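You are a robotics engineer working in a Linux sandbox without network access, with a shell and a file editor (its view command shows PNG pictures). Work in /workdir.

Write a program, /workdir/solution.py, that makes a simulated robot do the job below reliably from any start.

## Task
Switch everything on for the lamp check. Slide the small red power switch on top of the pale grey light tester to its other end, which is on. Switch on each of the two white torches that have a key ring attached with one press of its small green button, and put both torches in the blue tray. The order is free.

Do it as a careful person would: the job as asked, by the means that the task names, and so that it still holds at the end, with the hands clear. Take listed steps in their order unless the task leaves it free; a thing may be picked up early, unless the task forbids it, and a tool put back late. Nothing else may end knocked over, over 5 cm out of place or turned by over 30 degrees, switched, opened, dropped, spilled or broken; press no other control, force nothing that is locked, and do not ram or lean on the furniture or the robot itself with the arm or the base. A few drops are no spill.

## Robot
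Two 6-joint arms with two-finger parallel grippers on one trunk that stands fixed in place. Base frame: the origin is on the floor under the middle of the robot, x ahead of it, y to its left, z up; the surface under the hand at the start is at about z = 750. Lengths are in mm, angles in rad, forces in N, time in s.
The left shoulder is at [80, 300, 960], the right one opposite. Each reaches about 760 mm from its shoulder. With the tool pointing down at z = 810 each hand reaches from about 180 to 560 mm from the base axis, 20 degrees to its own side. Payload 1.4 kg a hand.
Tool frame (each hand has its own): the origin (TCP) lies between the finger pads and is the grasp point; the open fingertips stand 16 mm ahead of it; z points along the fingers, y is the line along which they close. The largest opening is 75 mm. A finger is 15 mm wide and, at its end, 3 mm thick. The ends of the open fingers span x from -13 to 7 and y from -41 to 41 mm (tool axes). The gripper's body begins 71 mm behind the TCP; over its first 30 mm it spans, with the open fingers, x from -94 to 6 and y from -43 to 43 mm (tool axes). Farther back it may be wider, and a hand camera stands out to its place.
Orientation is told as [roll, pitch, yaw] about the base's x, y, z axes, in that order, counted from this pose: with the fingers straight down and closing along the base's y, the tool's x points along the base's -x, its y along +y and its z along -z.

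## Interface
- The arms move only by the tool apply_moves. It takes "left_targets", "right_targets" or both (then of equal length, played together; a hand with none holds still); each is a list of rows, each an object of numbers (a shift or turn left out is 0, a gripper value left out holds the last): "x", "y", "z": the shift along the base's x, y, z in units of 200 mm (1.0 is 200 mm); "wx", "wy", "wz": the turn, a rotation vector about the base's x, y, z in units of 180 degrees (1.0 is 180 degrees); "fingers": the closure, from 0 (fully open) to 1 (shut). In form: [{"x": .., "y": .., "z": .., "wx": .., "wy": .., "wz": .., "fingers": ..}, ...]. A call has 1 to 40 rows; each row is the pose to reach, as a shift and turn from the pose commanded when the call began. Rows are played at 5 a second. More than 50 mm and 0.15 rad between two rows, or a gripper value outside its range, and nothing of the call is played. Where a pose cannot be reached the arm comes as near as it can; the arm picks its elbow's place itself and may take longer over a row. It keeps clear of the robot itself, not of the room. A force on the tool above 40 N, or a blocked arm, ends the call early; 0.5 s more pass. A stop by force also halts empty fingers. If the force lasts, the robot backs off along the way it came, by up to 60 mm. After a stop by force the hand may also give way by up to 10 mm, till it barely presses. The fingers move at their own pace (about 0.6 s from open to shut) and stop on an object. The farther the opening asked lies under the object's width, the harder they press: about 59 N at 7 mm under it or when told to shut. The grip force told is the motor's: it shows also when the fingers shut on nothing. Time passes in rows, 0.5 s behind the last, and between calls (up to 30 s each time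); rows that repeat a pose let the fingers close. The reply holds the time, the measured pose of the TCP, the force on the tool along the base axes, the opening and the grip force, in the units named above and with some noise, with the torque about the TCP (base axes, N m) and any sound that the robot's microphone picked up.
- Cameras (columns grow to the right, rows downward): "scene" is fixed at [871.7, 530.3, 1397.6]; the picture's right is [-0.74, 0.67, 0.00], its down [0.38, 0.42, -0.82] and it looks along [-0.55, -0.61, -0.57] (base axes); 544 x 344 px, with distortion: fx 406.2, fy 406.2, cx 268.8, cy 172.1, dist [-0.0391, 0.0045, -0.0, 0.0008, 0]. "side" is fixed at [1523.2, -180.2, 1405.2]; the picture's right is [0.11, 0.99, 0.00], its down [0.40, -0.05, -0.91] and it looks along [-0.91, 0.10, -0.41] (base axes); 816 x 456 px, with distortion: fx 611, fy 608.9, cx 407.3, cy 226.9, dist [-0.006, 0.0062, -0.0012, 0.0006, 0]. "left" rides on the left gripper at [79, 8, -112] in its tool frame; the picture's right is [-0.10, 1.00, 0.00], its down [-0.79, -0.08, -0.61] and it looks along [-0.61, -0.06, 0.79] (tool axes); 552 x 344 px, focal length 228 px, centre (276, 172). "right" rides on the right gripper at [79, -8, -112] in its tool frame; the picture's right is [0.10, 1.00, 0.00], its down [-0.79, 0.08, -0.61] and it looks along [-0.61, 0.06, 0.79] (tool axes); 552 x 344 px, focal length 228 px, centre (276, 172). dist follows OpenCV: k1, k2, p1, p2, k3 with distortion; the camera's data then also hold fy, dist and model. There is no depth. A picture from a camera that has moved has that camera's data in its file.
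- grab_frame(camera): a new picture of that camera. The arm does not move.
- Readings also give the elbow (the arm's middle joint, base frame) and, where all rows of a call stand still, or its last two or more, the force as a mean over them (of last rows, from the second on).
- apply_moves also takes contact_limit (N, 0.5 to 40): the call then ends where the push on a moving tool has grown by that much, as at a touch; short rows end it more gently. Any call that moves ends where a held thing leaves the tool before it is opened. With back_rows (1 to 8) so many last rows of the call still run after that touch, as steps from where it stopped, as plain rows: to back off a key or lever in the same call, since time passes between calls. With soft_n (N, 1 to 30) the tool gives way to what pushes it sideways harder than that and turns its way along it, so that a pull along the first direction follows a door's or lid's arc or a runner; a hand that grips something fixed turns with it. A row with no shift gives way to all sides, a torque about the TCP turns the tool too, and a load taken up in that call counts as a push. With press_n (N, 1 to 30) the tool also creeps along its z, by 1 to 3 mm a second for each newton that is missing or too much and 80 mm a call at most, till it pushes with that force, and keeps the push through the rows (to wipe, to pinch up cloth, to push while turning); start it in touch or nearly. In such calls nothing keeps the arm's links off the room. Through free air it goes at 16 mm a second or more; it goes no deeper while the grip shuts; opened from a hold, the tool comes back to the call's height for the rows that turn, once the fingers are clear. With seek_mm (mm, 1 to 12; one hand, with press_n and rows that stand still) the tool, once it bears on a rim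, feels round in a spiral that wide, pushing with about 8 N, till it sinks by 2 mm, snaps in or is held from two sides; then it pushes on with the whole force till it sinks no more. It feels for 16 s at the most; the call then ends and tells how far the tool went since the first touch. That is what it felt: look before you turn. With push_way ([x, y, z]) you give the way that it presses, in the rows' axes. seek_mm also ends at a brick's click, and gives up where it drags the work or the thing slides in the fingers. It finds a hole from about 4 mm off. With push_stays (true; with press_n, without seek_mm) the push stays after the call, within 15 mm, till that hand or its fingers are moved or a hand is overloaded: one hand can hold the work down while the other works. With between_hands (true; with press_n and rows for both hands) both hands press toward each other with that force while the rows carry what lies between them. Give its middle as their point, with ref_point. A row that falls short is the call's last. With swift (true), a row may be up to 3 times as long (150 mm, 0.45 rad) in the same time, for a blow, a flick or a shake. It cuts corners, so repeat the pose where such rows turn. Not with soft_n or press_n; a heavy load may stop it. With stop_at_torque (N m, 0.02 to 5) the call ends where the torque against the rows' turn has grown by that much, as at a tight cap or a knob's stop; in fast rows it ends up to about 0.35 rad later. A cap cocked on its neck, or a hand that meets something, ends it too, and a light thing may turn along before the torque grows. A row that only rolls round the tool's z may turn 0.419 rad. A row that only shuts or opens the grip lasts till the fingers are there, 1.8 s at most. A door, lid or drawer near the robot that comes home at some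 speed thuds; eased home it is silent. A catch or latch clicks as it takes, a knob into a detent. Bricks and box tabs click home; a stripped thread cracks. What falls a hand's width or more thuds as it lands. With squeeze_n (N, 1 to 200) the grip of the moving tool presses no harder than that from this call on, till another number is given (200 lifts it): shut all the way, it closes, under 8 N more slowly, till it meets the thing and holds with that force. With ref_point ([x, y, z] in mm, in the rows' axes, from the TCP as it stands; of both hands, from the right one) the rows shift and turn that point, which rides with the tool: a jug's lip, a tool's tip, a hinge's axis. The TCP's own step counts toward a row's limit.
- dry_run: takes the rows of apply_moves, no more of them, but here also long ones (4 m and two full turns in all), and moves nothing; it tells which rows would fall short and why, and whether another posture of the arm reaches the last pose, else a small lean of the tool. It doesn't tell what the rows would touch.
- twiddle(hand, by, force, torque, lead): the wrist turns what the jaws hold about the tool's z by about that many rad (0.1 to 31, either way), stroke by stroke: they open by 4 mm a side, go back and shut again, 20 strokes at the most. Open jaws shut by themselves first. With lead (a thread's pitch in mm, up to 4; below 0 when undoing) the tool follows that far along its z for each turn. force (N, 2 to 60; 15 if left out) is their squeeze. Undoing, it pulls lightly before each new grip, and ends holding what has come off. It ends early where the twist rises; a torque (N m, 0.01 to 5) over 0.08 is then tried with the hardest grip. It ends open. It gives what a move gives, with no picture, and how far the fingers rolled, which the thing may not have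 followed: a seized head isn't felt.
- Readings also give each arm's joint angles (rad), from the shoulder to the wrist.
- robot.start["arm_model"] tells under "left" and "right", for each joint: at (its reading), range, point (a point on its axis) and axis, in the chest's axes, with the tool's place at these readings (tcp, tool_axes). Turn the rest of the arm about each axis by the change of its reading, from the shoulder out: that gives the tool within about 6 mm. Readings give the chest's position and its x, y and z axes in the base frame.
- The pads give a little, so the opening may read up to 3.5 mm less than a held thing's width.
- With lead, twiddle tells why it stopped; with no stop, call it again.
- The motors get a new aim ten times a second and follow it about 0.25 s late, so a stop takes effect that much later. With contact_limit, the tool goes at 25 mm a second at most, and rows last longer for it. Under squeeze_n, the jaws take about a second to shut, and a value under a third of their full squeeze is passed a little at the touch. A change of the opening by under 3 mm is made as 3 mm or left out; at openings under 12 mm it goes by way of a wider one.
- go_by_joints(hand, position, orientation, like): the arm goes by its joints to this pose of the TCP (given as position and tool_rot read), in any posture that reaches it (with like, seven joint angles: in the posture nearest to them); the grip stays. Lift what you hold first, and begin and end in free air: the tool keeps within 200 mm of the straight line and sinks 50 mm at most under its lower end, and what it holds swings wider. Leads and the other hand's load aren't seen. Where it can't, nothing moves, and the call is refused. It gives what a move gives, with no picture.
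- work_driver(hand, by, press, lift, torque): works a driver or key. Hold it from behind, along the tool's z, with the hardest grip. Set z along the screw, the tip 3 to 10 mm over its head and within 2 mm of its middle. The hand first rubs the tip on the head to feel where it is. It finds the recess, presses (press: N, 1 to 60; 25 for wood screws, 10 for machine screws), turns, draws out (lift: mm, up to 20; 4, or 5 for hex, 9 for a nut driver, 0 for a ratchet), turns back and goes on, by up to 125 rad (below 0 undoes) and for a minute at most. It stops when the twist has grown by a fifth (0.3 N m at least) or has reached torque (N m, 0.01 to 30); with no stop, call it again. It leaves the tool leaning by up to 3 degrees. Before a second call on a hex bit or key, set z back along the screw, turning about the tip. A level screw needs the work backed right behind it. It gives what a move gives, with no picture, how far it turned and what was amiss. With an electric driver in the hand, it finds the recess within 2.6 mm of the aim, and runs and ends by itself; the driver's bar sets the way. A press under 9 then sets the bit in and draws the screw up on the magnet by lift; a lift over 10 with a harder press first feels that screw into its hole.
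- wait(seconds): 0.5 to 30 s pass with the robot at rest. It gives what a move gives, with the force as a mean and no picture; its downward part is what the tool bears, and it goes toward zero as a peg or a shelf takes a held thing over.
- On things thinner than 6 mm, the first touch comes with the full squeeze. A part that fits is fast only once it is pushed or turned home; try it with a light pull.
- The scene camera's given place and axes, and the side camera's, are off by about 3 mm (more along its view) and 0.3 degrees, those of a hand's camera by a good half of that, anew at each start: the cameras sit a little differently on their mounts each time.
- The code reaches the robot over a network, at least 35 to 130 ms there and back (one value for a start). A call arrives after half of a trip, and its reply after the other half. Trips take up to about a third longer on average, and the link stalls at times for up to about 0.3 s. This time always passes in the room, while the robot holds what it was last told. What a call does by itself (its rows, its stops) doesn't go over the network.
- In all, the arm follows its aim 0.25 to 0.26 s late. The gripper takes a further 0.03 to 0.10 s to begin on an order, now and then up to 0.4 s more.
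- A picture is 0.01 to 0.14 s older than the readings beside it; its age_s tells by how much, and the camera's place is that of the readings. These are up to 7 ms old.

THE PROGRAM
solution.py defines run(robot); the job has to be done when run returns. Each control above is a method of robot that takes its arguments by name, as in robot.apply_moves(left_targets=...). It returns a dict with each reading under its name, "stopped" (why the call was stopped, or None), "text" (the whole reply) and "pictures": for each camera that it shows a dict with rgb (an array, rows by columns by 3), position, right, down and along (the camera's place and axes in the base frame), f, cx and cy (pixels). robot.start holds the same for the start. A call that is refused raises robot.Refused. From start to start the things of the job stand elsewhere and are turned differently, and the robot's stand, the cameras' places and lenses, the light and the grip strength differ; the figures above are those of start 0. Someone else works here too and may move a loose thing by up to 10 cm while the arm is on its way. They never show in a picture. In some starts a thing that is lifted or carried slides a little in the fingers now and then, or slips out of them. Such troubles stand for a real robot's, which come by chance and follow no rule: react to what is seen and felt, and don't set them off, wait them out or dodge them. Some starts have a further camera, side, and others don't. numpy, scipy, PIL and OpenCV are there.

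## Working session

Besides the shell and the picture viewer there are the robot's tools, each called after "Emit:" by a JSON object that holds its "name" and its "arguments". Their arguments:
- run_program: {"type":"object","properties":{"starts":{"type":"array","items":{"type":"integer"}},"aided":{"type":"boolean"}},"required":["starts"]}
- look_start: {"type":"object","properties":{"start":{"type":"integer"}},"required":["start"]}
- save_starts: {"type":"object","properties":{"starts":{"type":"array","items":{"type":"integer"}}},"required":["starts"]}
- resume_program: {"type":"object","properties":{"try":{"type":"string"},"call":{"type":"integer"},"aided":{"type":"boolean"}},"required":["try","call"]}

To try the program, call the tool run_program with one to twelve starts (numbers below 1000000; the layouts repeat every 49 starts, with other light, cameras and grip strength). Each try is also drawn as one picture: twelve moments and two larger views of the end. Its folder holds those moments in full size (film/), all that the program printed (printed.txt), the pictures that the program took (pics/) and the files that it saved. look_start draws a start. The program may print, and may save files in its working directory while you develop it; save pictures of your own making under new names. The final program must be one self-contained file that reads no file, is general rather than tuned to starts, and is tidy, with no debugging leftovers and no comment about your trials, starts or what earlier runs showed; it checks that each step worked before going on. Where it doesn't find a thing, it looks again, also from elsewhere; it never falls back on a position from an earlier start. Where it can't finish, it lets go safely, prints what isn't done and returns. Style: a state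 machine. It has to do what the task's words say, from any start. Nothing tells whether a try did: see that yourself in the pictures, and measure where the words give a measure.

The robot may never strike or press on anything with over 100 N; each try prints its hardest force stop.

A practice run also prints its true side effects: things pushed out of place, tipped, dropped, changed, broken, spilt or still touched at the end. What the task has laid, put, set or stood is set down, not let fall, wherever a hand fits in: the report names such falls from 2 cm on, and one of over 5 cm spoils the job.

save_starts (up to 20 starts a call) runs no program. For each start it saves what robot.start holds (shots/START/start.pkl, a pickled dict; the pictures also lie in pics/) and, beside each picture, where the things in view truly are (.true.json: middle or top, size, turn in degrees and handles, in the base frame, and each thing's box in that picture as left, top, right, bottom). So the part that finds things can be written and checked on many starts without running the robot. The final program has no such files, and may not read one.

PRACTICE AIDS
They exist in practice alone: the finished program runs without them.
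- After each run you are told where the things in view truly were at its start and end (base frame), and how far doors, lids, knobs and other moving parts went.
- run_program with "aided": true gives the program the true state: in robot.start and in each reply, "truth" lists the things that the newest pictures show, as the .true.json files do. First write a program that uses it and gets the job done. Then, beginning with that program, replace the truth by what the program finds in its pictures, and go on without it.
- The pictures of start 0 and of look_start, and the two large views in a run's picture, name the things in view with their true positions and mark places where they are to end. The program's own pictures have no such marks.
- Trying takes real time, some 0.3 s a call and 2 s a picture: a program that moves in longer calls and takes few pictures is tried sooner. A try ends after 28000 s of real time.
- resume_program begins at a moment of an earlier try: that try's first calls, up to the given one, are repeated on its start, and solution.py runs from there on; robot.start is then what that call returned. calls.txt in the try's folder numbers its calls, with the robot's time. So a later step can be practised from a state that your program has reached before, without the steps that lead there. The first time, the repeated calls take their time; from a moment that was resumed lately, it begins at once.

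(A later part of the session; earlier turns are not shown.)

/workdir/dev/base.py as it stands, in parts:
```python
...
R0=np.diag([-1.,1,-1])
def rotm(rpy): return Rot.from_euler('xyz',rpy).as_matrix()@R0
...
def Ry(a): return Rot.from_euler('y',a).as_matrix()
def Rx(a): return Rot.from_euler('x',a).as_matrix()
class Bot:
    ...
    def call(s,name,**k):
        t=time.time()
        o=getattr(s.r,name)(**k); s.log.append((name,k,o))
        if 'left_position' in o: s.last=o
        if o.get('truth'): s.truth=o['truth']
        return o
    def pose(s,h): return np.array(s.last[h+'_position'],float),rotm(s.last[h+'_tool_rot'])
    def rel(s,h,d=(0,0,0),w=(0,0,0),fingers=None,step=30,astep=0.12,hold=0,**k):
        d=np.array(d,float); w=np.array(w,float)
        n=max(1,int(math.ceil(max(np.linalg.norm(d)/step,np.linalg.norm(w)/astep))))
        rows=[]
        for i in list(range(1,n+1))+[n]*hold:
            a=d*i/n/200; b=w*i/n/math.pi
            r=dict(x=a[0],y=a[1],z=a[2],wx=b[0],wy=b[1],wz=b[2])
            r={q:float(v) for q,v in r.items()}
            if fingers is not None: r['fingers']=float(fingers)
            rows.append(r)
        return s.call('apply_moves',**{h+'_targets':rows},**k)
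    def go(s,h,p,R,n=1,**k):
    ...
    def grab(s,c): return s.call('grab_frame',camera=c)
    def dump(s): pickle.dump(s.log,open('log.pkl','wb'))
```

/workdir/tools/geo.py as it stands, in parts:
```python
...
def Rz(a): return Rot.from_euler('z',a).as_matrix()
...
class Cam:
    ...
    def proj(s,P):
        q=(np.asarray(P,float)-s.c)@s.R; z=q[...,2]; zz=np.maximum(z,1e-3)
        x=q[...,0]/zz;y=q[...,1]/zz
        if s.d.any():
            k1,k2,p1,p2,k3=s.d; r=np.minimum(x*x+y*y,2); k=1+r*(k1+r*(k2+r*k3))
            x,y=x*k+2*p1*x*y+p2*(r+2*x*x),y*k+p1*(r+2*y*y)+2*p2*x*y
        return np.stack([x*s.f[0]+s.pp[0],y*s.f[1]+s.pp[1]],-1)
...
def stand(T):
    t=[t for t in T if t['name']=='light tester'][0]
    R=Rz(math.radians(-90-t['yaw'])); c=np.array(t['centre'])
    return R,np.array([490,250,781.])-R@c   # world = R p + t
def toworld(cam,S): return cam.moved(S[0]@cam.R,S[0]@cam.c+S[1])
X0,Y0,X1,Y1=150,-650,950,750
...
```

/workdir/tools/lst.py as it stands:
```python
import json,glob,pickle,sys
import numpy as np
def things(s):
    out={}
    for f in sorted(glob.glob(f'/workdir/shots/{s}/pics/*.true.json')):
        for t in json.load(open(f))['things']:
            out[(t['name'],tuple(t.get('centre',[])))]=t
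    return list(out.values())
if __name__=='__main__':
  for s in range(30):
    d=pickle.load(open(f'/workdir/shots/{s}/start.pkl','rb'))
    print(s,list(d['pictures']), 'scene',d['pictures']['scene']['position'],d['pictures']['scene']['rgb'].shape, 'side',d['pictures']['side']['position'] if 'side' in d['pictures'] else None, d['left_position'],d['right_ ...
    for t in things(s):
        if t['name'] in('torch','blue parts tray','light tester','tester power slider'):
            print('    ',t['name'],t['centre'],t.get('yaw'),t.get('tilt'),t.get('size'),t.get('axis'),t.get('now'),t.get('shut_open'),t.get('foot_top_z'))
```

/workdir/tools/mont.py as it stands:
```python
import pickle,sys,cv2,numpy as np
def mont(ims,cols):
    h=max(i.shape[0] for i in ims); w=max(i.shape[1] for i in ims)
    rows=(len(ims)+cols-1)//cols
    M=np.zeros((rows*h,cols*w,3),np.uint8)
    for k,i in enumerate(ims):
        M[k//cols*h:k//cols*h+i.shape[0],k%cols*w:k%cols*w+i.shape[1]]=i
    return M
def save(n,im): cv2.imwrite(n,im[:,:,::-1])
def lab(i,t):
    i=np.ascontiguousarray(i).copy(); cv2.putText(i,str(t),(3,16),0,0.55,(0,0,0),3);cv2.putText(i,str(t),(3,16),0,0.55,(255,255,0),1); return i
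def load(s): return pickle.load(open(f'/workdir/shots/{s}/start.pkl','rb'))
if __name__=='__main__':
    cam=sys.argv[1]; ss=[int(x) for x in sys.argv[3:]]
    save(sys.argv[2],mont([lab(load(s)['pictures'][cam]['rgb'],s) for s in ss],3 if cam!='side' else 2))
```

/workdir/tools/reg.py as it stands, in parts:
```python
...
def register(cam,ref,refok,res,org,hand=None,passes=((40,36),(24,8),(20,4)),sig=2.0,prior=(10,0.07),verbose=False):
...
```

```bash
cd /workdir; head -3 runs/005_start5/printed.txt; cat > /tmp/m.py <<'E'
import sys; sys.path.insert(0,'/workdir/tools')
from reg import *
ref,ok=pickle.load(open('/workdir/tools/map.pkl','rb'))
log=pickle.load(open('/workdir/runs/005_start5/log.pkl','rb'))
S=stand(log[0][2]['truth'])
out=[];ims=[]
for n,k,o in log:
    if 'left_position' in o: last=o
    if n=='grab_frame':
        h=k['camera']; p=dict(o['pictures'][h]); p['cx']-=0.5;p['cy']-=0.5
        cam0=toworld(Cam(p),S)
        c,m,e=register(cam0,ref,ok,1.0,(X0,Y0),hand=h,sig=1.5,passes=((30,30),(20,6),(15,3)))
        if c is None: print('fail'); continue
        dR=c.R@cam0.R.T; tcp=S[0]@np.array(last[h+'_position'])+S[1]
        print(h,m,round(e,2),'rot',np.degrees(Rot.from_matrix(dR).as_rotvec()).round(2),'tcp',(c.c+dR@(tcp-cam0.c)-tcp).round(1),np.round(last[h+'_joint angles'],2))
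        out.append((h,c))
        if h=='right':
            uv=c.proj(S[0]@np.array([376,-88,762.])+S[1])
            ims.append(lab(cv2.resize(cv2.getRectSubPix(c.rgb,(130,130),tuple(uv)),None,fx=2.3,fy=2.3,interpolation=cv2.INTER_CUBIC),len(out)-1))
pickle.dump((out,S),open('/workdir/tools/orbit.pkl','wb'))
save('/workdir/v/a.png',mont(ims,6))
E
time python3 /tmp/m.py
```

```text
/workdir/runs/005_start5 True
right go [376. -88. 860.] err [-0.8  0.4  1.9] [ 0.92 -0.11  0.17] F [-5.5, -3.7, -0.8] w 75.0 None [] 2.2
right go [ 394.8 -139.7  792. ] err [3.3 0.7 1.8] [-0.75  0.08  0.76] F [0.4, 0.0, 1.2] w 75.0 None [] 5.4
right 203 0.32 rot [-0.53  1.45 -0.94] tcp [ 2.9 -5.3 -0.7] [0.22 0.65 0.   1.81 0.72 1.32 1.43]
right 165 0.33 rot [-0.69  1.25 -1.27] tcp [ 3.5 -9.5 -1.6] [0.4  0.61 0.   1.86 0.69 1.55 1.63]
right 167 0.27 rot [-0.72  0.23 -1.09] tcp [  5.7 -10.5  -0.4] [0.67 0.66 0.   1.68 0.97 2.06 1.93]
right 190 0.24 rot [-0.71  1.2  -1.02] tcp [ 4.3 -4.7 -0.3] [0.29 0.87 0.   1.4  1.   1.37 0.97]
right 206 0.23 rot [-0.77  1.27 -1.18] tcp [ 3.8 -7.4 -1. ] [0.42 0.73 0.   1.64 0.79 1.55 1.11]
right 189 0.25 rot [-0.8   0.85 -0.98] tcp [ 4.3 -9.9 -1.9] [0.67 0.56 0.   1.88 0.6  2.09 1.33]
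right 253 0.23 rot [-1.03  1.07 -1.04] tcp [ 4.5 -3.7 -0.6] [0.39 1.11 0.   0.91 1.31 1.44 0.56]
right 192 0.2 rot [-0.91  1.3  -1.21] tcp [ 3.8 -7.  -1.1] [0.48 0.83 0.   1.47 0.87 1.56 0.65]
right 161 0.23 rot [-0.72  1.26 -0.92] tcp [ 3.  -8.9 -3.1] [0.65 0.47 0.   2.04 0.25 1.95 0.74]
right 227 0.26 rot [-1.23  0.82 -1.11] tcp [ 3.  -4.6 -1.3] [0.53 1.31 0.   0.53 1.48 1.53 0.19]
right 208 0.26 rot [-0.98  0.97 -1.32] tcp [ 4.6 -6.2 -0.4] [0.55 0.87 0.   1.35 0.97 1.56 0.2 ]
right 153 0.29 rot [-0.69  1.62 -0.93] tcp [ 2.3 -7.7 -3.8] [0.61 0.44 0.   2.13 0.08 1.7  0.23]
right 230 0.21 rot [-1.32  0.67 -1.44] tcp [ 4.1 -6.9 -1.8] [ 0.66  1.3   0.    0.55  1.5   1.62 -0.19]
right 185 0.26 rot [-1.33  1.07 -1.06] tcp [ 1.3 -6.  -1.6] [ 0.64  0.87  0.    1.37  0.94  1.58 -0.24]
right 171 0.27 rot [-1.03  1.82 -0.74] tcp [-0.8 -6.3 -3.7] [ 0.56  0.43  0.    2.13  0.08  1.42 -0.27]
right 158 0.25 rot [-1.54  0.46 -1.41] tcp [ 3.5 -8.2 -2. ] [ 0.79  1.1   0.    0.94  1.3   1.7  -0.58]
right 141 0.24 rot [-1.66  0.98 -1.08] tcp [ 0.8 -7.7 -1.9] [ 0.71  0.82  0.    1.49  0.86  1.59 -0.69]
right 146 0.24 rot [-1.29  1.93 -0.76] tcp [-2.2 -6.6 -2.9] [ 0.53  0.48  0.    2.03  0.28  1.18 -0.79]
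right 130 0.26 rot [-1.5   0.24 -1.41] tcp [  2.7 -10.6  -3. ] [ 0.9   0.85  0.    1.43  0.99  1.78 -1.  ]
right 135 0.25 rot [-1.72  0.91 -1.04] tcp [-0.6 -9.4 -2.5] [ 0.77  0.71  0.    1.67  0.77  1.59 -1.16]
right 137 0.26 rot [-1.57  1.81 -0.85] tcp [-2.7 -7.6 -1.6] [ 0.51  0.57  0.    1.86  0.61  1.05 -1.38]
right 167 0.23 rot [-1.7   0.36 -1.33] tcp [  2.2 -13.5  -3.5] [ 0.96  0.6   0.    1.87  0.68  1.81 -1.48]
right 143 0.21 rot [-1.73  0.74 -1.08] tcp [ -0.5 -11.4  -2.7] [ 0.78  0.6   0.    1.88  0.69  1.59 -1.67]
right 155 0.24 rot [-1.62  1.17 -0.94] tcp [-0.6 -8.3 -0.4] [ 0.52  0.67  0.    1.66  0.99  1.08 -1.97]
left 27 1.52 rot [ 0.48 -1.35  2.01] tcp [-20.2   6.4  -4.6] [0.18 1.16 0.   0.44 1.44 1.58 0.18]
left 215 0.51 rot [ 2.63  1.39 -0.96] tcp [3.7 2.6 0. ] [0.27 0.78 0.   1.25 0.81 1.66 0.26]
left 29 1.32 rot [ 2.13 -5.43  3.19] tcp [-22.4  -4.   -7.2] [ 0.29  1.2   0.    0.36  1.4   1.59 -0.17]
left 233 0.46 rot [ 2.72  1.2  -1.12] tcp [ 3.7 -1.3 -0.3] [ 0.24  0.81  0.    1.21  0.8   1.36 -0.52]
left 11 1.65 rot [22.8  -6.42 -1.69] tcp [ 13.4 -23.4 129.8] [ 0.36  1.2   0.    0.35  1.36  1.51 -1.11]
left 207 0.52 rot [ 1.8  -0.92 -1.69] tcp [ 9.5 -3.3  6.9] [ 0.21  1.02  0.    0.83  1.4   1.2  -1.41]
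left 329 0.56 rot [ 2.59  1.65 -1.39] tcp [-9.   1.3 -7.3] [ 0.19  1.25  0.    0.31  1.38  1.4  -0.1 ]
left 282 0.47 rot [ 2.7   2.12 -1.17] tcp [ 0.1  4.5 -1.2] [0.27 0.79 0.   1.16 1.01 1.85 1.06]
left 202 0.41 rot [ 2.33  1.98 -1.85] tcp [-3.9  1.3 -2.6] [0.13 1.05 0.   0.69 1.4  1.58 1.52]
left 172 0.54 rot [ 2.5   1.77 -1.39] tcp [-1.6  4.7 -1.1] [0.31 1.12 0.   0.56 1.44 1.98 1.74]
real	0m23.752s
user	0m21.915s
sys	0m2.356s
```

View /workdir/v/a.png

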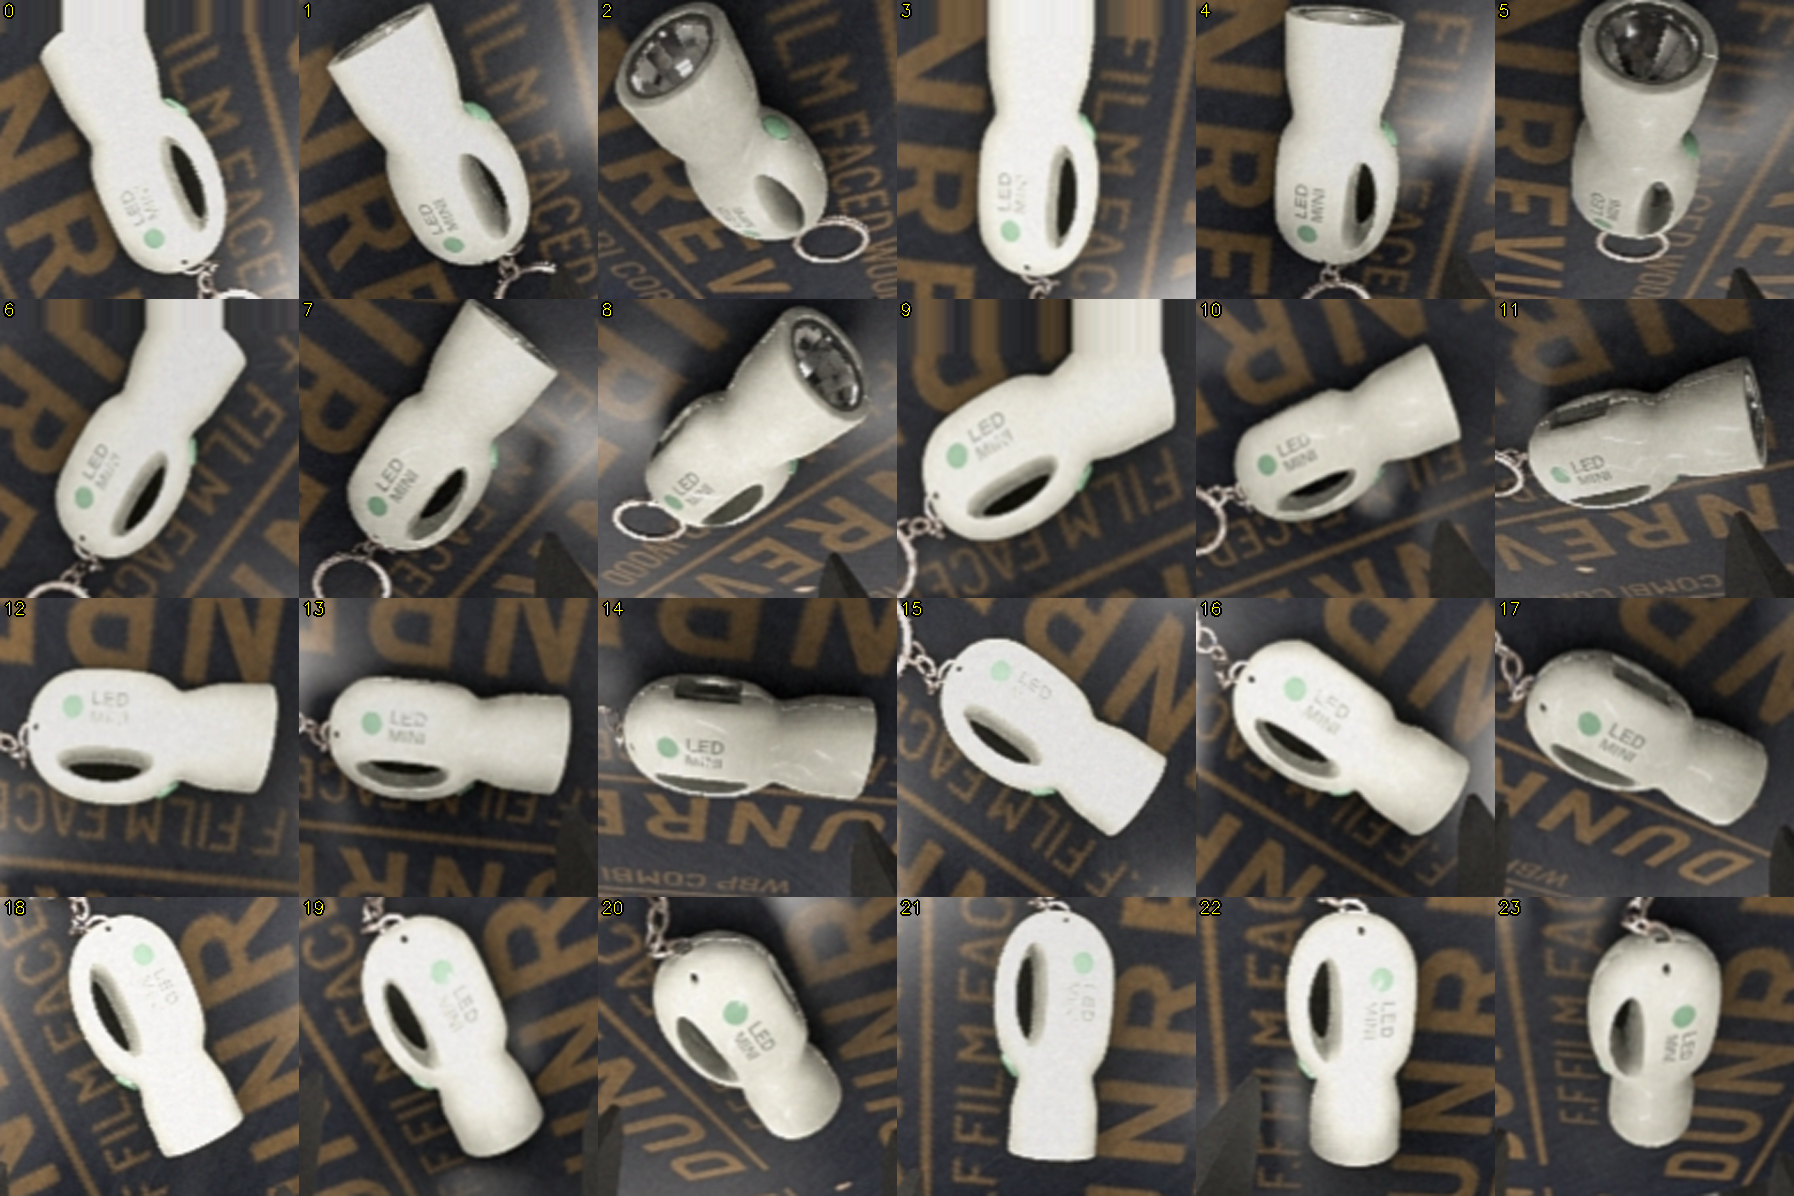

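```bash
cd /workdir; cat > /tmp/m.py <<'E'
import sys; sys.path.insert(0,'/workdir/tools')
from reg import *
out,S=pickle.load(open('/workdir/tools/orbit.pkl','rb'))
c=S[0]@np.array([376,-88,762.])+S[1]; A=S[0]@Rz(math.radians(140))
r=0.4
xs=np.arange(-38,38,r);ys=np.arange(-22,22,r);zs=np.arange(-14,18,r)
P=np.stack(np.meshgrid(xs,ys,zs,indexing='ij'),-1).astype(np.float32)
W=P@A.T+c
vals=[];gs=[]
for h,cam in out:
    if h!='right':continue
    a=cam.rgb.astype(np.float32)
    m=(a[...,1]*0.5+a[...,2]*0.5>112).astype(np.uint8)
    uv=cam.proj(c).round().astype(int)
    n,l=cv2.connectedComponents(m); 
    ids=l[max(uv[1]-5,0):uv[1]+5,uv[0]-5:uv[0]+5]; k=np.bincount(ids[ids>0]).argmax()
    m=(l==k).astype(np.uint8)
    cs,_=cv2.findContours(m,cv2.RETR_EXTERNAL,cv2.CHAIN_APPROX_NONE); cv2.fillPoly(m,cs,1)
    m=cv2.morphologyEx(m,cv2.MORPH_CLOSE,np.ones((9,9),np.uint8)) if len(vals) in (8,11,14) else m
    d=cv2.distanceTransform(m,cv2.DIST_L2,5)-cv2.distanceTransform(1-m,cv2.DIST_L2,5)
    d=cv2.GaussianBlur(d,(0,0),1)
    q=cam.proj(W).astype(np.float32).reshape(len(xs),-1,2)
    vals.append(cv2.remap(d,q[...,0],q[...,1],cv2.INTER_LINEAR,borderValue=20).reshape(P.shape[:3]).astype(np.float16))
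    g=a[...,1]-np.maximum(a[...,0],a[...,2])
    gs.append(cv2.remap(g,q[...,0],q[...,1],cv2.INTER_LINEAR).reshape(P.shape[:3]).astype(np.float16))
V=np.sort(np.array(vals),0)[2].astype(np.float32)>0
Gm=np.array(gs).astype(np.float32).clip(0,25).mean(0)
Gm2=Gm*(P[...,0]>0)
w=(Gm2-0.7*Gm2.max()).clip(0); print('button',(P*w[...,None]).sum((0,1,2))/w.sum())
Gm2=Gm*(P[...,0]<0)
w=(Gm2-0.7*Gm2.max()).clip(0); print('dot',(P*w[...,None]).sum((0,1,2))/w.sum())
for i in range(0,len(xs),5):
    if V[i].any():
        y=ys[V[i].any(1)]; z=zs[V[i].any(0)]
        print(round(xs[i],1),'y',y.min().round(1),y.max().round(1),'w',(y.max()-y.min()).round(1),'top',z.max().round(1))
ims=[]
for z in (-3,0,3,6):
    k=np.argmin(abs(zs-z)); im=np.dstack([V[:,:,k]*150,V[:,:,k]*150+(Gm[:,:,k]>0.7*Gm.max())*100,V[:,:,k]*150]).astype(np.uint8)[::-1,::-1]
    ims.append(lab(cv2.resize(im,None,fx=3,fy=3,interpolation=cv2.INTER_NEAREST),z))
save('/workdir/v/a.png',mont(ims,4))
E
time python3 /tmp/m.py
```

```text
button [  5.8637466 -10.3773365   3.7301173]
dot [-20.816824   8.108582   8.402624]
-34.0 y -2.8 3.6 w 6.4 top -0.4
-32.0 y -4.8 8.4 w 13.2 top 4.4
-30.0 y -8.0 11.2 w 19.2 top 7.2
-28.0 y -10.8 13.6 w 24.4 top 10.8
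-26.0 y -11.6 14.8 w 26.4 top 13.2
-24.0 y -12.4 16.0 w 28.4 top 16.0
-22.0 y -13.2 16.4 w 29.6 top 17.6
-20.0 y -14.0 16.8 w 30.8 top 17.6
-18.0 y -14.8 16.8 w 31.6 top 17.6
-16.0 y -14.8 16.8 w 31.6 top 17.6
-14.0 y -14.8 17.2 w 32.0 top 17.6
-12.0 y -14.8 17.2 w 32.0 top 17.6
-10.0 y -15.2 17.2 w 32.4 top 17.6
-8.0 y -15.2 17.2 w 32.4 top 17.6
-6.0 y -15.6 17.2 w 32.8 top 17.6
-4.0 y -15.2 16.8 w 32.0 top 17.6
-2.0 y -14.8 16.8 w 31.6 top 17.6
-0.0 y -14.0 16.4 w 30.4 top 17.6
2.0 y -13.2 16.0 w 29.2 top 17.6
4.0 y -12.4 15.2 w 27.6 top 17.6
6.0 y -11.2 13.6 w 24.8 top 17.6
8.0 y -9.6 13.6 w 23.2 top 17.6
10.0 y -8.8 13.6 w 22.4 top 17.6
12.0 y -8.0 14.4 w 22.4 top 17.6
14.0 y -8.8 14.8 w 23.6 top 17.6
16.0 y -9.2 15.6 w 24.8 top 17.6
18.0 y -9.2 15.6 w 24.8 top 17.6
20.0 y -9.2 15.6 w 24.8 top 17.6
22.0 y -9.6 16.0 w 25.6 top 17.6
24.0 y -9.6 16.0 w 25.6 top 17.6
26.0 y -9.6 16.0 w 25.6 top 16.8
28.0 y -9.6 16.0 w 25.6 top 15.2
30.0 y -8.8 -3.2 w 5.6 top 10.4
real	0m3.122s
user	0m2.764s
sys	0m0.744s
```

View /workdir/v/a.png

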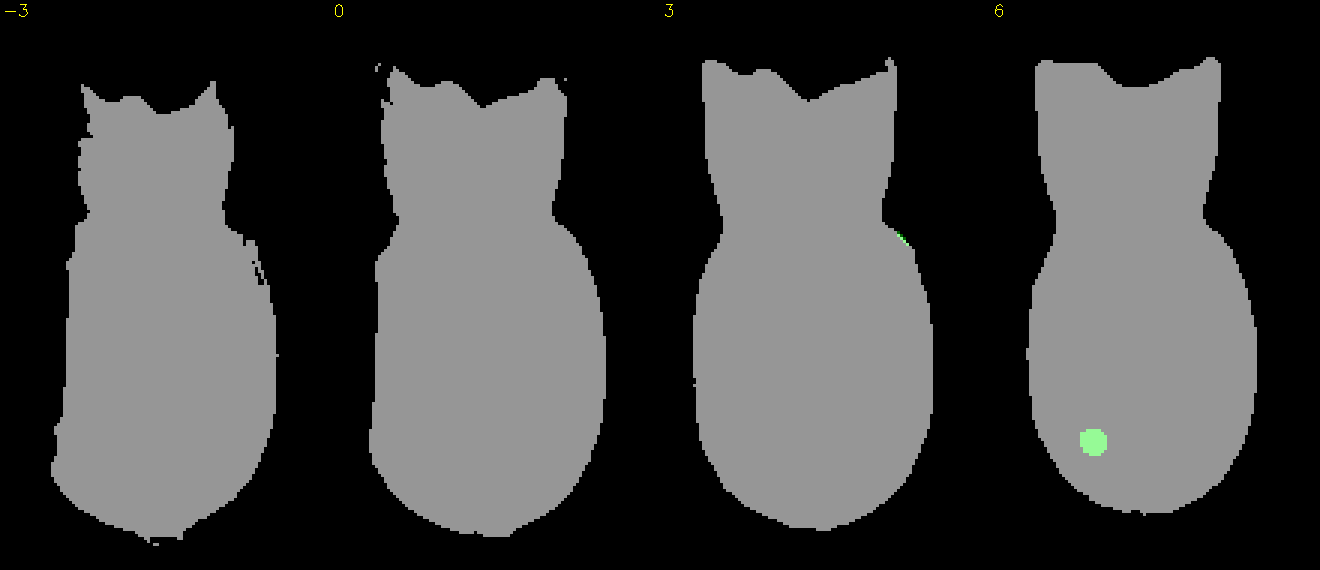

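```bash
cd /workdir; cat > /tmp/m.py <<'E'
import sys; sys.path.insert(0,'/workdir/tools')
from geo import *
L=[]
for s in range(30):
    d=load(s); cam=Cam(d['pictures']['side'])
    for h in ('left','right'):
        p=np.array(d[h+'_position'])+[20,0,25]; dist=np.linalg.norm(p-cam.c); uv=cam.proj(p)
        if 60<uv[0]<760 and 60<uv[1]<400: L.append((dist,s,h,cam,uv))
L.sort(key=lambda a:a[0])
ims=[]
for dist,s,h,cam,uv in L[:12]:
    im=cv2.getRectSubPix(cam.rgb,(150,110),tuple(uv))
    im=(255*(im/255.)**0.55).astype(np.uint8)
    v=cam.c-np.array([400,300 if h=='left' else -300,885])
    ims.append(lab(cv2.resize(im,None,fx=3,fy=3,interpolation=cv2.INTER_CUBIC),f'{s} {h} az{math.degrees(math.atan2(v[1],v[0])):.0f}'))
save('/workdir/v/a.png',mont(ims,4))
E
python3 /tmp/m.py
```

```text
(no output)
```

View /workdir/v/a.png

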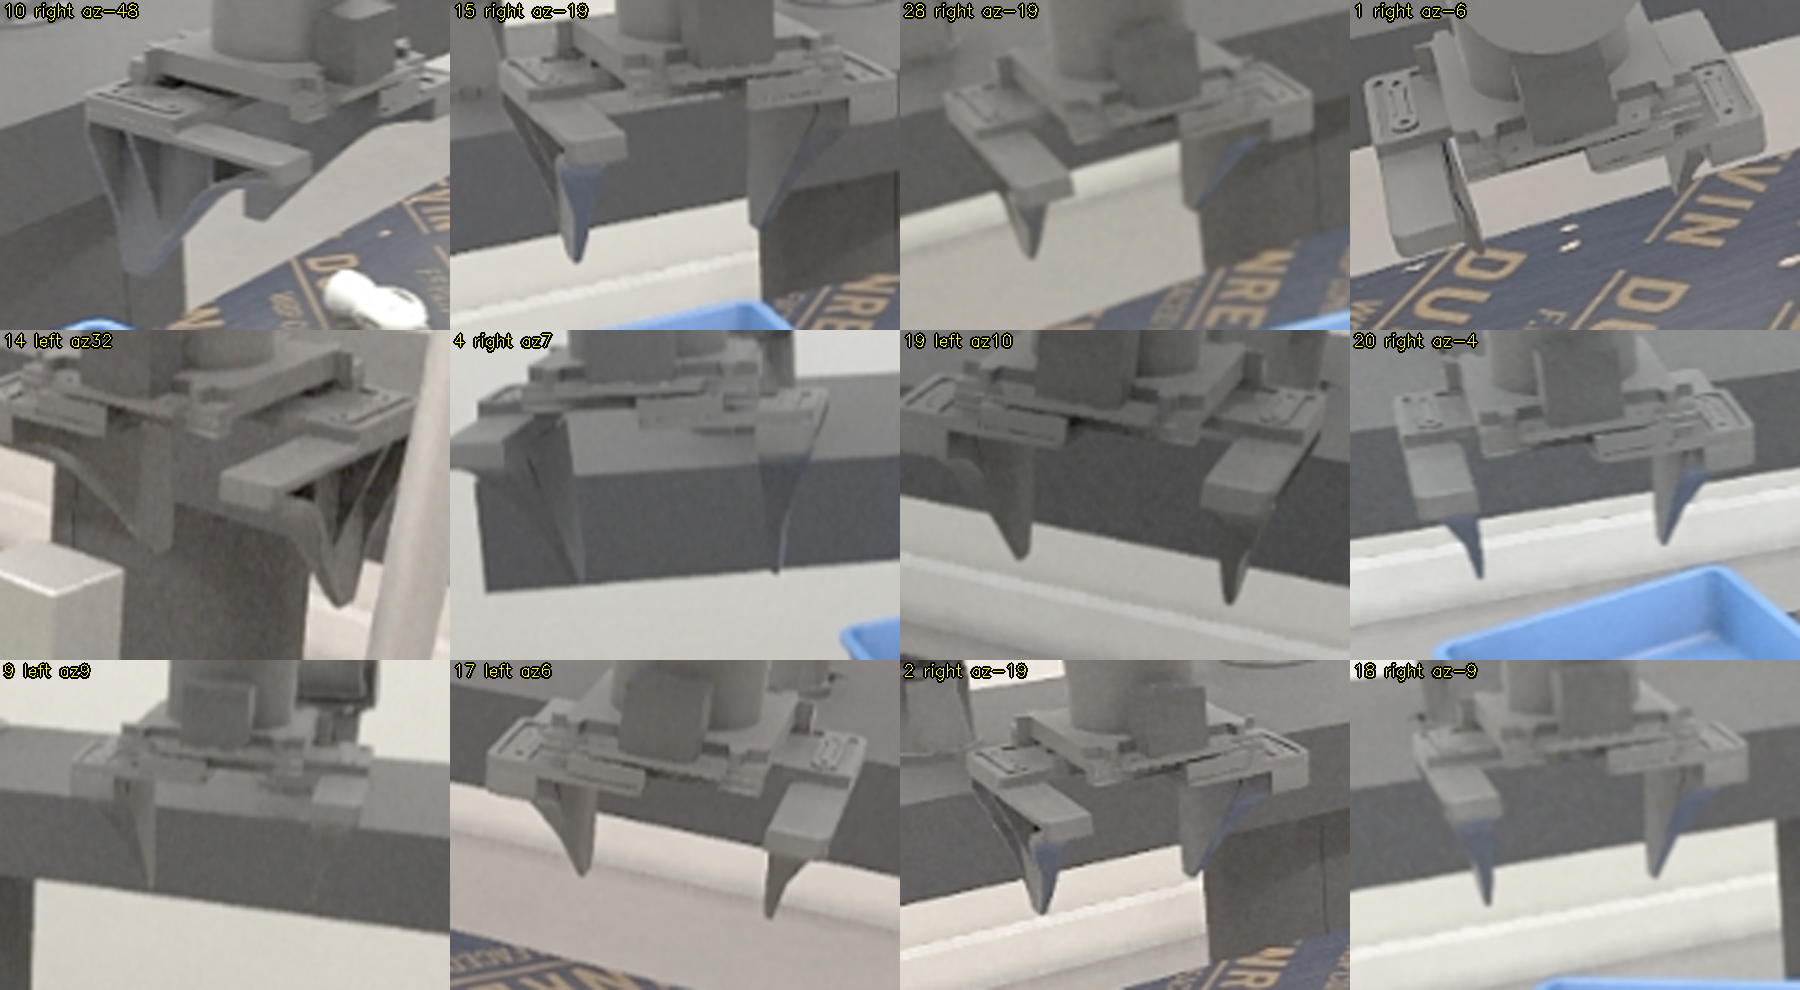

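```bash
cd /workdir; cat > dev/kin.py <<'E'
SIDE={'left':1,'right':-1}
UPPER,FORE,BEND,WRIST,HAND,OFFSET=264.0,252.3,0.240,73.9,166.5,44.0
def ik(h,p,R):
    w=p-HAND*R[:,2]-OFFSET*R[:,0]-[60,300*SIDE[h],960]
    az=math.atan2(w[1],w[0]); e=np.array([math.cos(az),math.sin(az),0]); n=np.array([-e[1],e[0],0])
    s=R[:,2]@n; pitch=math.atan2(R[:,2]@e,R[2,2])%(2*math.pi)
    r=w@e-20-WRIST*math.sin(pitch); z=w[2]-WRIST*math.cos(pitch)
    c=(r*r+z*z-UPPER**2-FORE**2)/(2*UPPER*FORE)
    if abs(c)>1: return None
    el=math.acos(c); sh=math.atan2(r,z)-math.atan2(FORE*math.sin(el),UPPER+FORE*c)
    y0=n-s*R[:,2]; roll=math.atan2(np.cross(y0,R[:,1])@R[:,2],y0@R[:,1])
    return np.array([az,sh,el+BEND,pitch-sh-el-BEND,math.asin(s),roll])
def fk(h,q):
    A=Rz(q[0]); pitch=q[1]+q[2]+q[3]
    u=lambda a:np.array([math.sin(a),0,math.cos(a)])
    w=np.array([20,0,0])+UPPER*u(q[1])+FORE*u(q[1]+q[2]-BEND)+WRIST*u(pitch)
    R=A@Ry(pitch)@Rx(-q[4])@Rz(q[5])
    return A@w+[60,300*SIDE[h],960]+HAND*R[:,2]+OFFSET*R[:,0],R
def jq(h,o):
    j=o[h+'_joint angles']; s=SIDE[h]
    return np.array([-s*j[0],j[1],j[3],j[4],s*(j[5]-math.pi/2),-s*j[6]])
E
cat > /tmp/m.py <<'E'
exec(open('/workdir/dev/base.py').read()); exec(open('/workdir/dev/kin.py').read())
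np.set_printoptions(suppress=True,linewidth=170)
log=pickle.load(open('/workdir/runs/005_start5/log.pkl','rb'))
st=log[0][2]
cmd={h:[np.array(st[h+'_position']),rotm(st[h+'_tool_rot'])] for h in SIDE}
prev={h:jq(h,st) for h in SIDE}
for n,k,o in log[1:]:
    if n!='apply_moves': continue
    h='left' if 'left_targets' in k else 'right'
    r=k[h+'_targets'][-1]
    cmd[h][0]=cmd[h][0]+200*np.array([r['x'],r['y'],r['z']]); cmd[h][1]=Rot.from_rotvec(math.pi*np.array([r['wx'],r['wy'],r['wz']])).as_matrix()@cmd[h][1]
    q=jq(h,o); p,R=np.array(o[h+'_position']),rotm(o[h+'_tool_rot'])
    qi=ik(h,p,R); qc=ik(h,*cmd[h])
    print(h[0],'ikerr',(1000*(qi-q)).round(0),'dq',(q-prev[h]).round(2),'meas-cmd',None if qc is None else (1000*(qi-qc)).round(0),(p-cmd[h][0]).round(1), np.abs(fk(h,qi)[0]-p).max().round(2))
    if h=='left': print(o['text'][:300].replace('\n',' | ') if 'short' in o['text'] else '', [l for l in o['text'].split('\n') if 'short' in l or 'reach' in l])
    prev[h]=q
E
python3 /tmp/m.py | cut -c1-250
```

```text
r ikerr [ 0. -0. -1.  1.  1.  1.] dq [ 0.53  0.15 -0.14 -0.02  0.01  0.53] meas-cmd [ -3. -13.  13. -10.  13.  -6.] [-0.8  0.4  1.9] 0.0
r ikerr [-1.  1. -1.  2.  1. -1.] dq [-0.31  0.03  0.33 -0.31  0.23  0.9 ] meas-cmd [  7.  -8. -10.   7. -12.  -5.] [2.5 1.1 3.7] 0.0
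r ikerr [ 1. -1. -1. -0. -1. -1.] dq [ 0.18 -0.04  0.05 -0.04 -0.23  0.21] meas-cmd [-4. 13. -6.  2.  6. -5.] [-0.4 -0.7 -3.3] 0.0
r ikerr [-0.  1.  1.  0.  1. -1.] dq [ 0.27  0.05 -0.18  0.28 -0.51  0.3 ] meas-cmd [ -4. -11.   7.  -3.  11.  -7.] [-0.9 -0.1  2. ] 0.0
r ikerr [-0. -0. -0.  0. -1. -0.] dq [-0.38  0.22 -0.29  0.03  0.69 -0.96] meas-cmd [  3. -16.  11.  -9.  -8.   8.] [0.7 0.3 2.9] 0.0
r ikerr [-0. -0.  1. -1.  0.  1.] dq [ 0.13 -0.14  0.25 -0.21 -0.18  0.14] meas-cmd [ -4.  17. -10.   3.  11.  -7.] [-0.1  0.2 -3.7] 0.0
r ikerr [ 1. -2.  2. -1.  0.  2.] dq [ 0.25 -0.17  0.23 -0.2  -0.54  0.22] meas-cmd [-2. 11. -3.  2.  9. -7.] [-1.4 -0.5 -3.6] 0.0
r ikerr [ 0. -2.  3. -2. -0.  0.] dq [-0.28  0.56 -0.97  0.72  0.65 -0.77] meas-cmd [  4. -25.  26. -17.  -7.   5.] [0.3 0.9 4. ] 0.0
r ikerr [-0.  1. -1.  0. -0.  1.] dq [ 0.08 -0.29  0.56 -0.44 -0.12  0.09] meas-cmd [-0. 16. -6.  3.  6.  1.] [-1.5  0.3 -4.4] 0.0
r ikerr [ 0.  1. -1.  1.  0. -1.] dq [ 0.17 -0.36  0.57 -0.62 -0.39  0.09] meas-cmd [-4. 13. -6.  3.  7. -3.] [-0.4 -0.9 -4. ] 0.0
r ikerr [ 1. -4.  7. -5.  1. -0.] dq [-0.12  0.84 -1.51  1.23  0.41 -0.55] meas-cmd None [ 5.3  4.  -4.5] 0.0
r ikerr [-0. -1.  2. -1. -0. -0.] dq [ 0.02 -0.45  0.82 -0.51 -0.02  0.01] meas-cmd [ -1. -14.  26. -32.   0.   7.] [ 1.2  0.5 -1.2] 0.0
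r ikerr [-0. -1. -1.  3. -1.  2.] dq [ 0.06 -0.43  0.78 -0.89 -0.14  0.03] meas-cmd [ -0.  -1.  23. -24.  -0.   8.] [-3.  -1.8 -3.8] 0.0
r ikerr [ 1. -1.  3. -1.  0. -1.] dq [ 0.05  0.87 -1.58  1.41  0.08 -0.42] meas-cmd None [-1.  -1.8 -2.1] 0.0
r ikerr [-0.  1. -0.  0. -0. -0.] dq [-0.02 -0.44  0.82 -0.56  0.04 -0.05] meas-cmd [  1. -32.  74. -61.   1.  10.] [-4.6 -2.2 -4.3] 0.0
r ikerr [ 0.  0. -1.  0. -1.  1.] dq [-0.08 -0.43  0.76 -0.85  0.16 -0.03] meas-cmd [ -2. -14.  51. -53.   3.  13.] [-5.5 -3.1 -4.4] 0.0
r ikerr [-1.  0. -1.  1.  0. -0.] dq [ 0.23  0.67 -1.19  1.21 -0.28 -0.32] meas-cmd [ -9. -85. 141. -95.  26.   6.] [-3.3 -2.5  2.3] 0.0
r ikerr [ 1.  0. -1.  0. -2. -1.] dq [-0.08 -0.29  0.55 -0.44  0.11 -0.1 ] meas-cmd [ -5. -24.  61. -53.  10.   9.] [-4.  -3.2 -4.6] 0.0
r ikerr [-1. -1.  1. -0.  1. -1.] dq [-0.18 -0.34  0.54 -0.58  0.41 -0.11] meas-cmd [ -7. -10.  45. -44.  18.  11.] [-5.5 -2.5 -4.4] 0.0
r ikerr [-0.  0. -1.  2.  1. -0.] dq [ 0.37  0.37 -0.61  0.72 -0.6  -0.2 ] meas-cmd [ -9. -43.  61. -41.  33.   8.] [-4.7 -3.1  1. ] 0.0
r ikerr [ 0. -1. -1.  2. -1.  1.] dq [-0.13 -0.13  0.24 -0.22  0.19 -0.17] meas-cmd [ -3. -11.  39. -28.  17.   6.] [-5.7 -3.3 -5. ] 0.0
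r ikerr [ 1. -1.  0.  1. -1.  1.] dq [-0.26 -0.15  0.19 -0.16  0.54 -0.21] meas-cmd [ -8.  -2.  33. -26.  20.   7.] [-5.6 -2.9 -5.5] 0.0
r ikerr [ 1. -1.  1. -1.  0.  1.] dq [ 0.45  0.03  0.01  0.07 -0.76 -0.11] meas-cmd [ -8. -26.  22. -10.  38.   8.] [-4.1 -1.   1.2] 0.0
r ikerr [ 1. -1. -1.  0.  2.  1.] dq [-0.18 -0.    0.01  0.    0.22 -0.19] meas-cmd [-5. -4. 29. -7. 21. 10.] [-7.9 -5.9 -5.4] 0.0
r ikerr [ 1.  0. -0.  1. -1.  2.] dq [-0.26  0.08 -0.23  0.3   0.51 -0.3 ] meas-cmd [ -6. -12.  24.  -3.  15.   2.] [-5.1 -2.9  0.3] 0.0
r ikerr [-0.  0.  0. -2. -1.  0.] dq [-0.04 -0.06 -0.19  0.31 -0.   -0.06] meas-cmd [-8.  6. 29. -2. 22. -7.] [-7.2 -3.1 -7.4] 0.0
r ikerr [ 1. -0.  2. -1.  0.  1.] dq [-0.47 -0.14  0.12 -0.23 -0.5   2.02] meas-cmd [ -2. -60.  81. -60.   3.  -2.] [-5.7 -0.3  0.6] 0.0
l ikerr [-1.  1. -1.  2.  1.  0.] dq [-0.17  0.7  -1.18  0.39 -0.   -0.18] meas-cmd None [-30.7  36.2   9.7] 0.0
time: 60.5 | left_position: [541.2, 207.2, 874.6] | left_tool_rot: [-0.012, -0.101, 0.002] | left_ft_force: [-11.0, 3.0, -2.1] | left_ft_torque: [-0.08, -0.58, -0.08] | left_width: 75.0 | left_finger_force: 0.1 | left_joint angles: [0.176, 1.159, 0.0
l ikerr [-1. -1.  1. -1.  0.  2.] dq [-0.1  -0.38  0.81 -0.63  0.09 -0.08] meas-cmd [  45. -340.  639. -287.  -20.   48.] [-52.   38.8  -2.9] 0.0
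 []
l ikerr [ 1. -9. 16. -8.  1. -0.] dq [-0.02  0.42 -0.89  0.59 -0.08  0.43] meas-cmd None [-64.6  48.2   8.2] 0.0
time: 63.9 | left_position: [552.1, 162.7, 876.1] | left_tool_rot: [0.049, -0.178, -0.466] | left_ft_force: [-7.9, 3.0, 0.1] | left_ft_torque: [0.0, -0.05, 0.07] | left_width: 75.0 | left_finger_force: 0.2 | left_joint angles: [0.293, 1.196, 0.0, 0.3
l ikerr [ 1.  1. -2.  2. -0.  2.] dq [ 0.05 -0.38  0.84 -0.6  -0.23  0.35] meas-cmd None [-70.4  46.1  -8.5] 0.0
 []
l ikerr [ 0. -8. 16. -8. -1.  0.] dq [-0.12  0.39 -0.86  0.56  0.15  0.6 ] meas-cmd None [-35.3  37.2   6.1] 0.0
time: 68.2 | left_position: [582.1, 137.1, 879.6] | left_tool_rot: [0.181, -0.155, -1.491] | left_ft_force: [-7.9, 3.3, -3.1] | left_ft_torque: [-0.4, -1.01, 0.04] | left_width: 75.0 | left_finger_force: 0.0 | left_joint angles: [0.356, 1.203, 0.0, 0
l ikerr [ 0.  3. -7.  5.  1. -0.] dq [ 0.15 -0.18  0.49  0.04 -0.31  0.29] meas-cmd None [-74.9  51.  -14.9] 0.0
 []
l ikerr [ 0.  1. -2.  1.  0. -1.] dq [ 0.02  0.23 -0.52 -0.02  0.2  -1.31] meas-cmd None [-73.3  41.6 -16.3] 0.0
time: 73.0 | left_position: [566.3, 179.3, 863.6] | left_tool_rot: [-0.15, -0.218, -0.286] | left_ft_force: [-5.7, 1.3, -0.8] | left_ft_torque: [-0.16, -0.96, -0.02] | left_width: 75.0 | left_finger_force: 0.1 | left_joint angles: [0.188, 1.248, 0.0,
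l ikerr [-1. -0.  1.  1. -1.  0.] dq [-0.09 -0.46  0.85 -0.36  0.45 -1.15] meas-cmd None [-98.2  49.  -15.9] 0.0
 []
l ikerr [-0.  1. -0.  1. -1.  2.] dq [ 0.15  0.26 -0.48  0.38 -0.26 -0.46] meas-cmd None [-99.1  48.2 -10.9] 0.0
 []
l ikerr [-1.  1. -1. -0.  1. -0.] dq [-0.18  0.08 -0.13  0.04  0.4  -0.22] meas-cmd None [-83.1  43.3 -13.3] 0.0
 []
```

```bash
cd /workdir; cat > dev/arm.py <<'E'
np.set_printoptions(suppress=True,linewidth=170)
def rv(R): return Rot.from_matrix(R).as_rotvec()
def rm(v): return Rot.from_rotvec(v).as_matrix()
PLAY=np.array([3,11,7,4,8,5])*1e-3
class Arm:
    def __init__(s,b,h):
        s.b=b;s.h=h; s.cmd=b.pose(h)
    def pose(s): return s.b.pose(s.h)
    def q(s): return ik(s.h,*s.pose())
    def width(s): return s.b.last[s.h+'_width']
    def play(s,poses,fingers=None,**k):
        while poses:
            p0,Ra=s.cmd; rows=[]
            for p,R in poses[:40]:
                w=rv(R@Ra.T)
                if rows and np.linalg.norm(w)>2.5: break
                r=dict(zip(('x','y','z','wx','wy','wz'),map(float,np.r_[(p-p0)/200,w/math.pi])))
                if fingers is not None: r['fingers']=float(fingers)
                rows.append(r)
            o=s.b.call('apply_moves',**{s.h+'_targets':rows},**k)
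            s.cmd=poses[len(rows)-1]; poses=poses[len(rows):]
            if o['stopped']: s.cmd=s.pose(); break
        return o
    def line(s,p,R,step=30,hold=2,**k):
        p0,Ra=s.cmd; p=np.array(p,float); w=rv(R@Ra.T)
        n=max(1,int(math.ceil(max(np.linalg.norm(p-p0)/step,np.linalg.norm(w)/0.12))))
        return s.play([(p0+(p-p0)*i/n,rm(w*i/n)@Ra) for i in list(range(1,n+1))+[n]*hold],**k)
    def joint(s,p,R,**k):
        q0=ik(s.h,*s.cmd); q1=ik(s.h,np.array(p,float),R); assert q1 is not None
        n=1
        while True:
            P=[fk(s.h,q0+(q1-q0)*i/n) for i in range(n+1)]
            if all(np.linalg.norm(a[0]-b[0])<35 and np.linalg.norm(rv(a[1]@b[1].T))<0.13 for a,b in zip(P,P[1:])): break
            n+=1
        return s.play(P[1:]+[P[-1]]*2,**k)
    def settle(s,p,R,tol=0.5,n=6,verbose=True):
        qt=ik(s.h,np.array(p,float),R)
        for i in range(n):
            pm,Rm=s.pose()
            if verbose: print('   settle',(pm-p).round(1),np.degrees(rv(Rm@R.T)).round(2),(1000*(s.q()-ik(s.h,*s.cmd))).round(0),(1000*(qt-s.q())).round(0))
            if np.linalg.norm(pm-p)<tol and np.linalg.norm(rv(Rm@R.T))<0.01: break
            q=s.q(); qc=ik(s.h,*s.cmd); e=qt-q; lead=qc-q
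            need=np.sign(e)*PLAY
            turn=(np.abs(e)>0.0012)&(lead*np.sign(e)<PLAY)
            qc=qc+e+np.where(turn,need-lead,0)
            s.line(*fk(s.h,qc),hold=1)
    def grip(s,width,hold=3,**k):
        return s.play([s.cmd]*hold,fingers=min(1,max(0,1-width/75)),**k)
E
cat > dev/e3.py <<'E'
def run(robot):
    b=Bot(robot); L=Arm(b,'left'); Rr=Arm(b,'right')
    try:
        L.joint([430,200,850],R0)
        p=np.array([420,200,805.]);L.line(p,R0);L.settle(p,R0)
        for w in (75,60,45,30,15,0):
            L.grip(w); print(w,L.width()); b.grab('left')
        L.line([420,200,880],R0); L.grip(40)
        R=Rz(math.radians(50))@Ry(math.radians(-25))@R0
        Rr.joint([310,-50,935],R)
        for yaw in (-40,-20,-85,-130):
            A=Rz(math.radians(yaw))
            p=np.array([330,10,850.])
            L.line([400,130,850],L.cmd[1]) if yaw==-40 else None
            L.line(p+[20,45,0],A@R0); L.settle(p+[20,45,0],A@R0,n=3)
            b.grab('right');b.grab('side')
    finally:
        b.dump()
E
cat > /tmp/m.py <<'E'
exec(open('/workdir/dev/base.py').read()); exec(open('/workdir/dev/kin.py').read())
R=Rz(math.radians(50))@Ry(math.radians(-25))@R0
print(ik('right',np.array([310,-50,935]),R), np.array([310,-50,935])+R@[79,-8,-112], np.array([310,-50,935])+R@[-94,0,-60])
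E
python3 /tmp/m.py
```

```text
[ 0.77717621  0.09500819  1.9204779   0.69152055  0.04030476 -0.08658883] [ 239.68062206 -146.2491619  1003.11962947] [ 348.46173417   -4.16309012 1029.10458383]
```

```bash
cd /workdir; cat > dev/e3.py <<'E'
def run(robot):
    b=Bot(robot); L=Arm(b,'left'); Rr=Arm(b,'right')
    try:
        L.joint([430,200,850],R0)
        p=np.array([415,200,790.]);L.line(p,R0);L.settle(p,R0)
        for w in (75,60,45,30,15,0):
            L.grip(w); print(w,L.width()); b.grab('left')
        for d in ([2,0,0],[0,2,0],[-1,0,0],[0,0,2],[0,-3,-1],[0,0,10]):
            p=p+d;L.line(p,R0);print(d);L.settle(p,R0)
        L.line([420,200,880],R0); L.grip(40)
        for yaw in (0,45,90,135):
            R=Rz(math.radians(yaw))@R0
            Rr.joint([330,-100,900],R); b.grab('side')
    finally:
        b.dump()
E
cat dev/base.py dev/kin.py dev/arm.py dev/e3.py > solution.py
```

```text
(no output)
```

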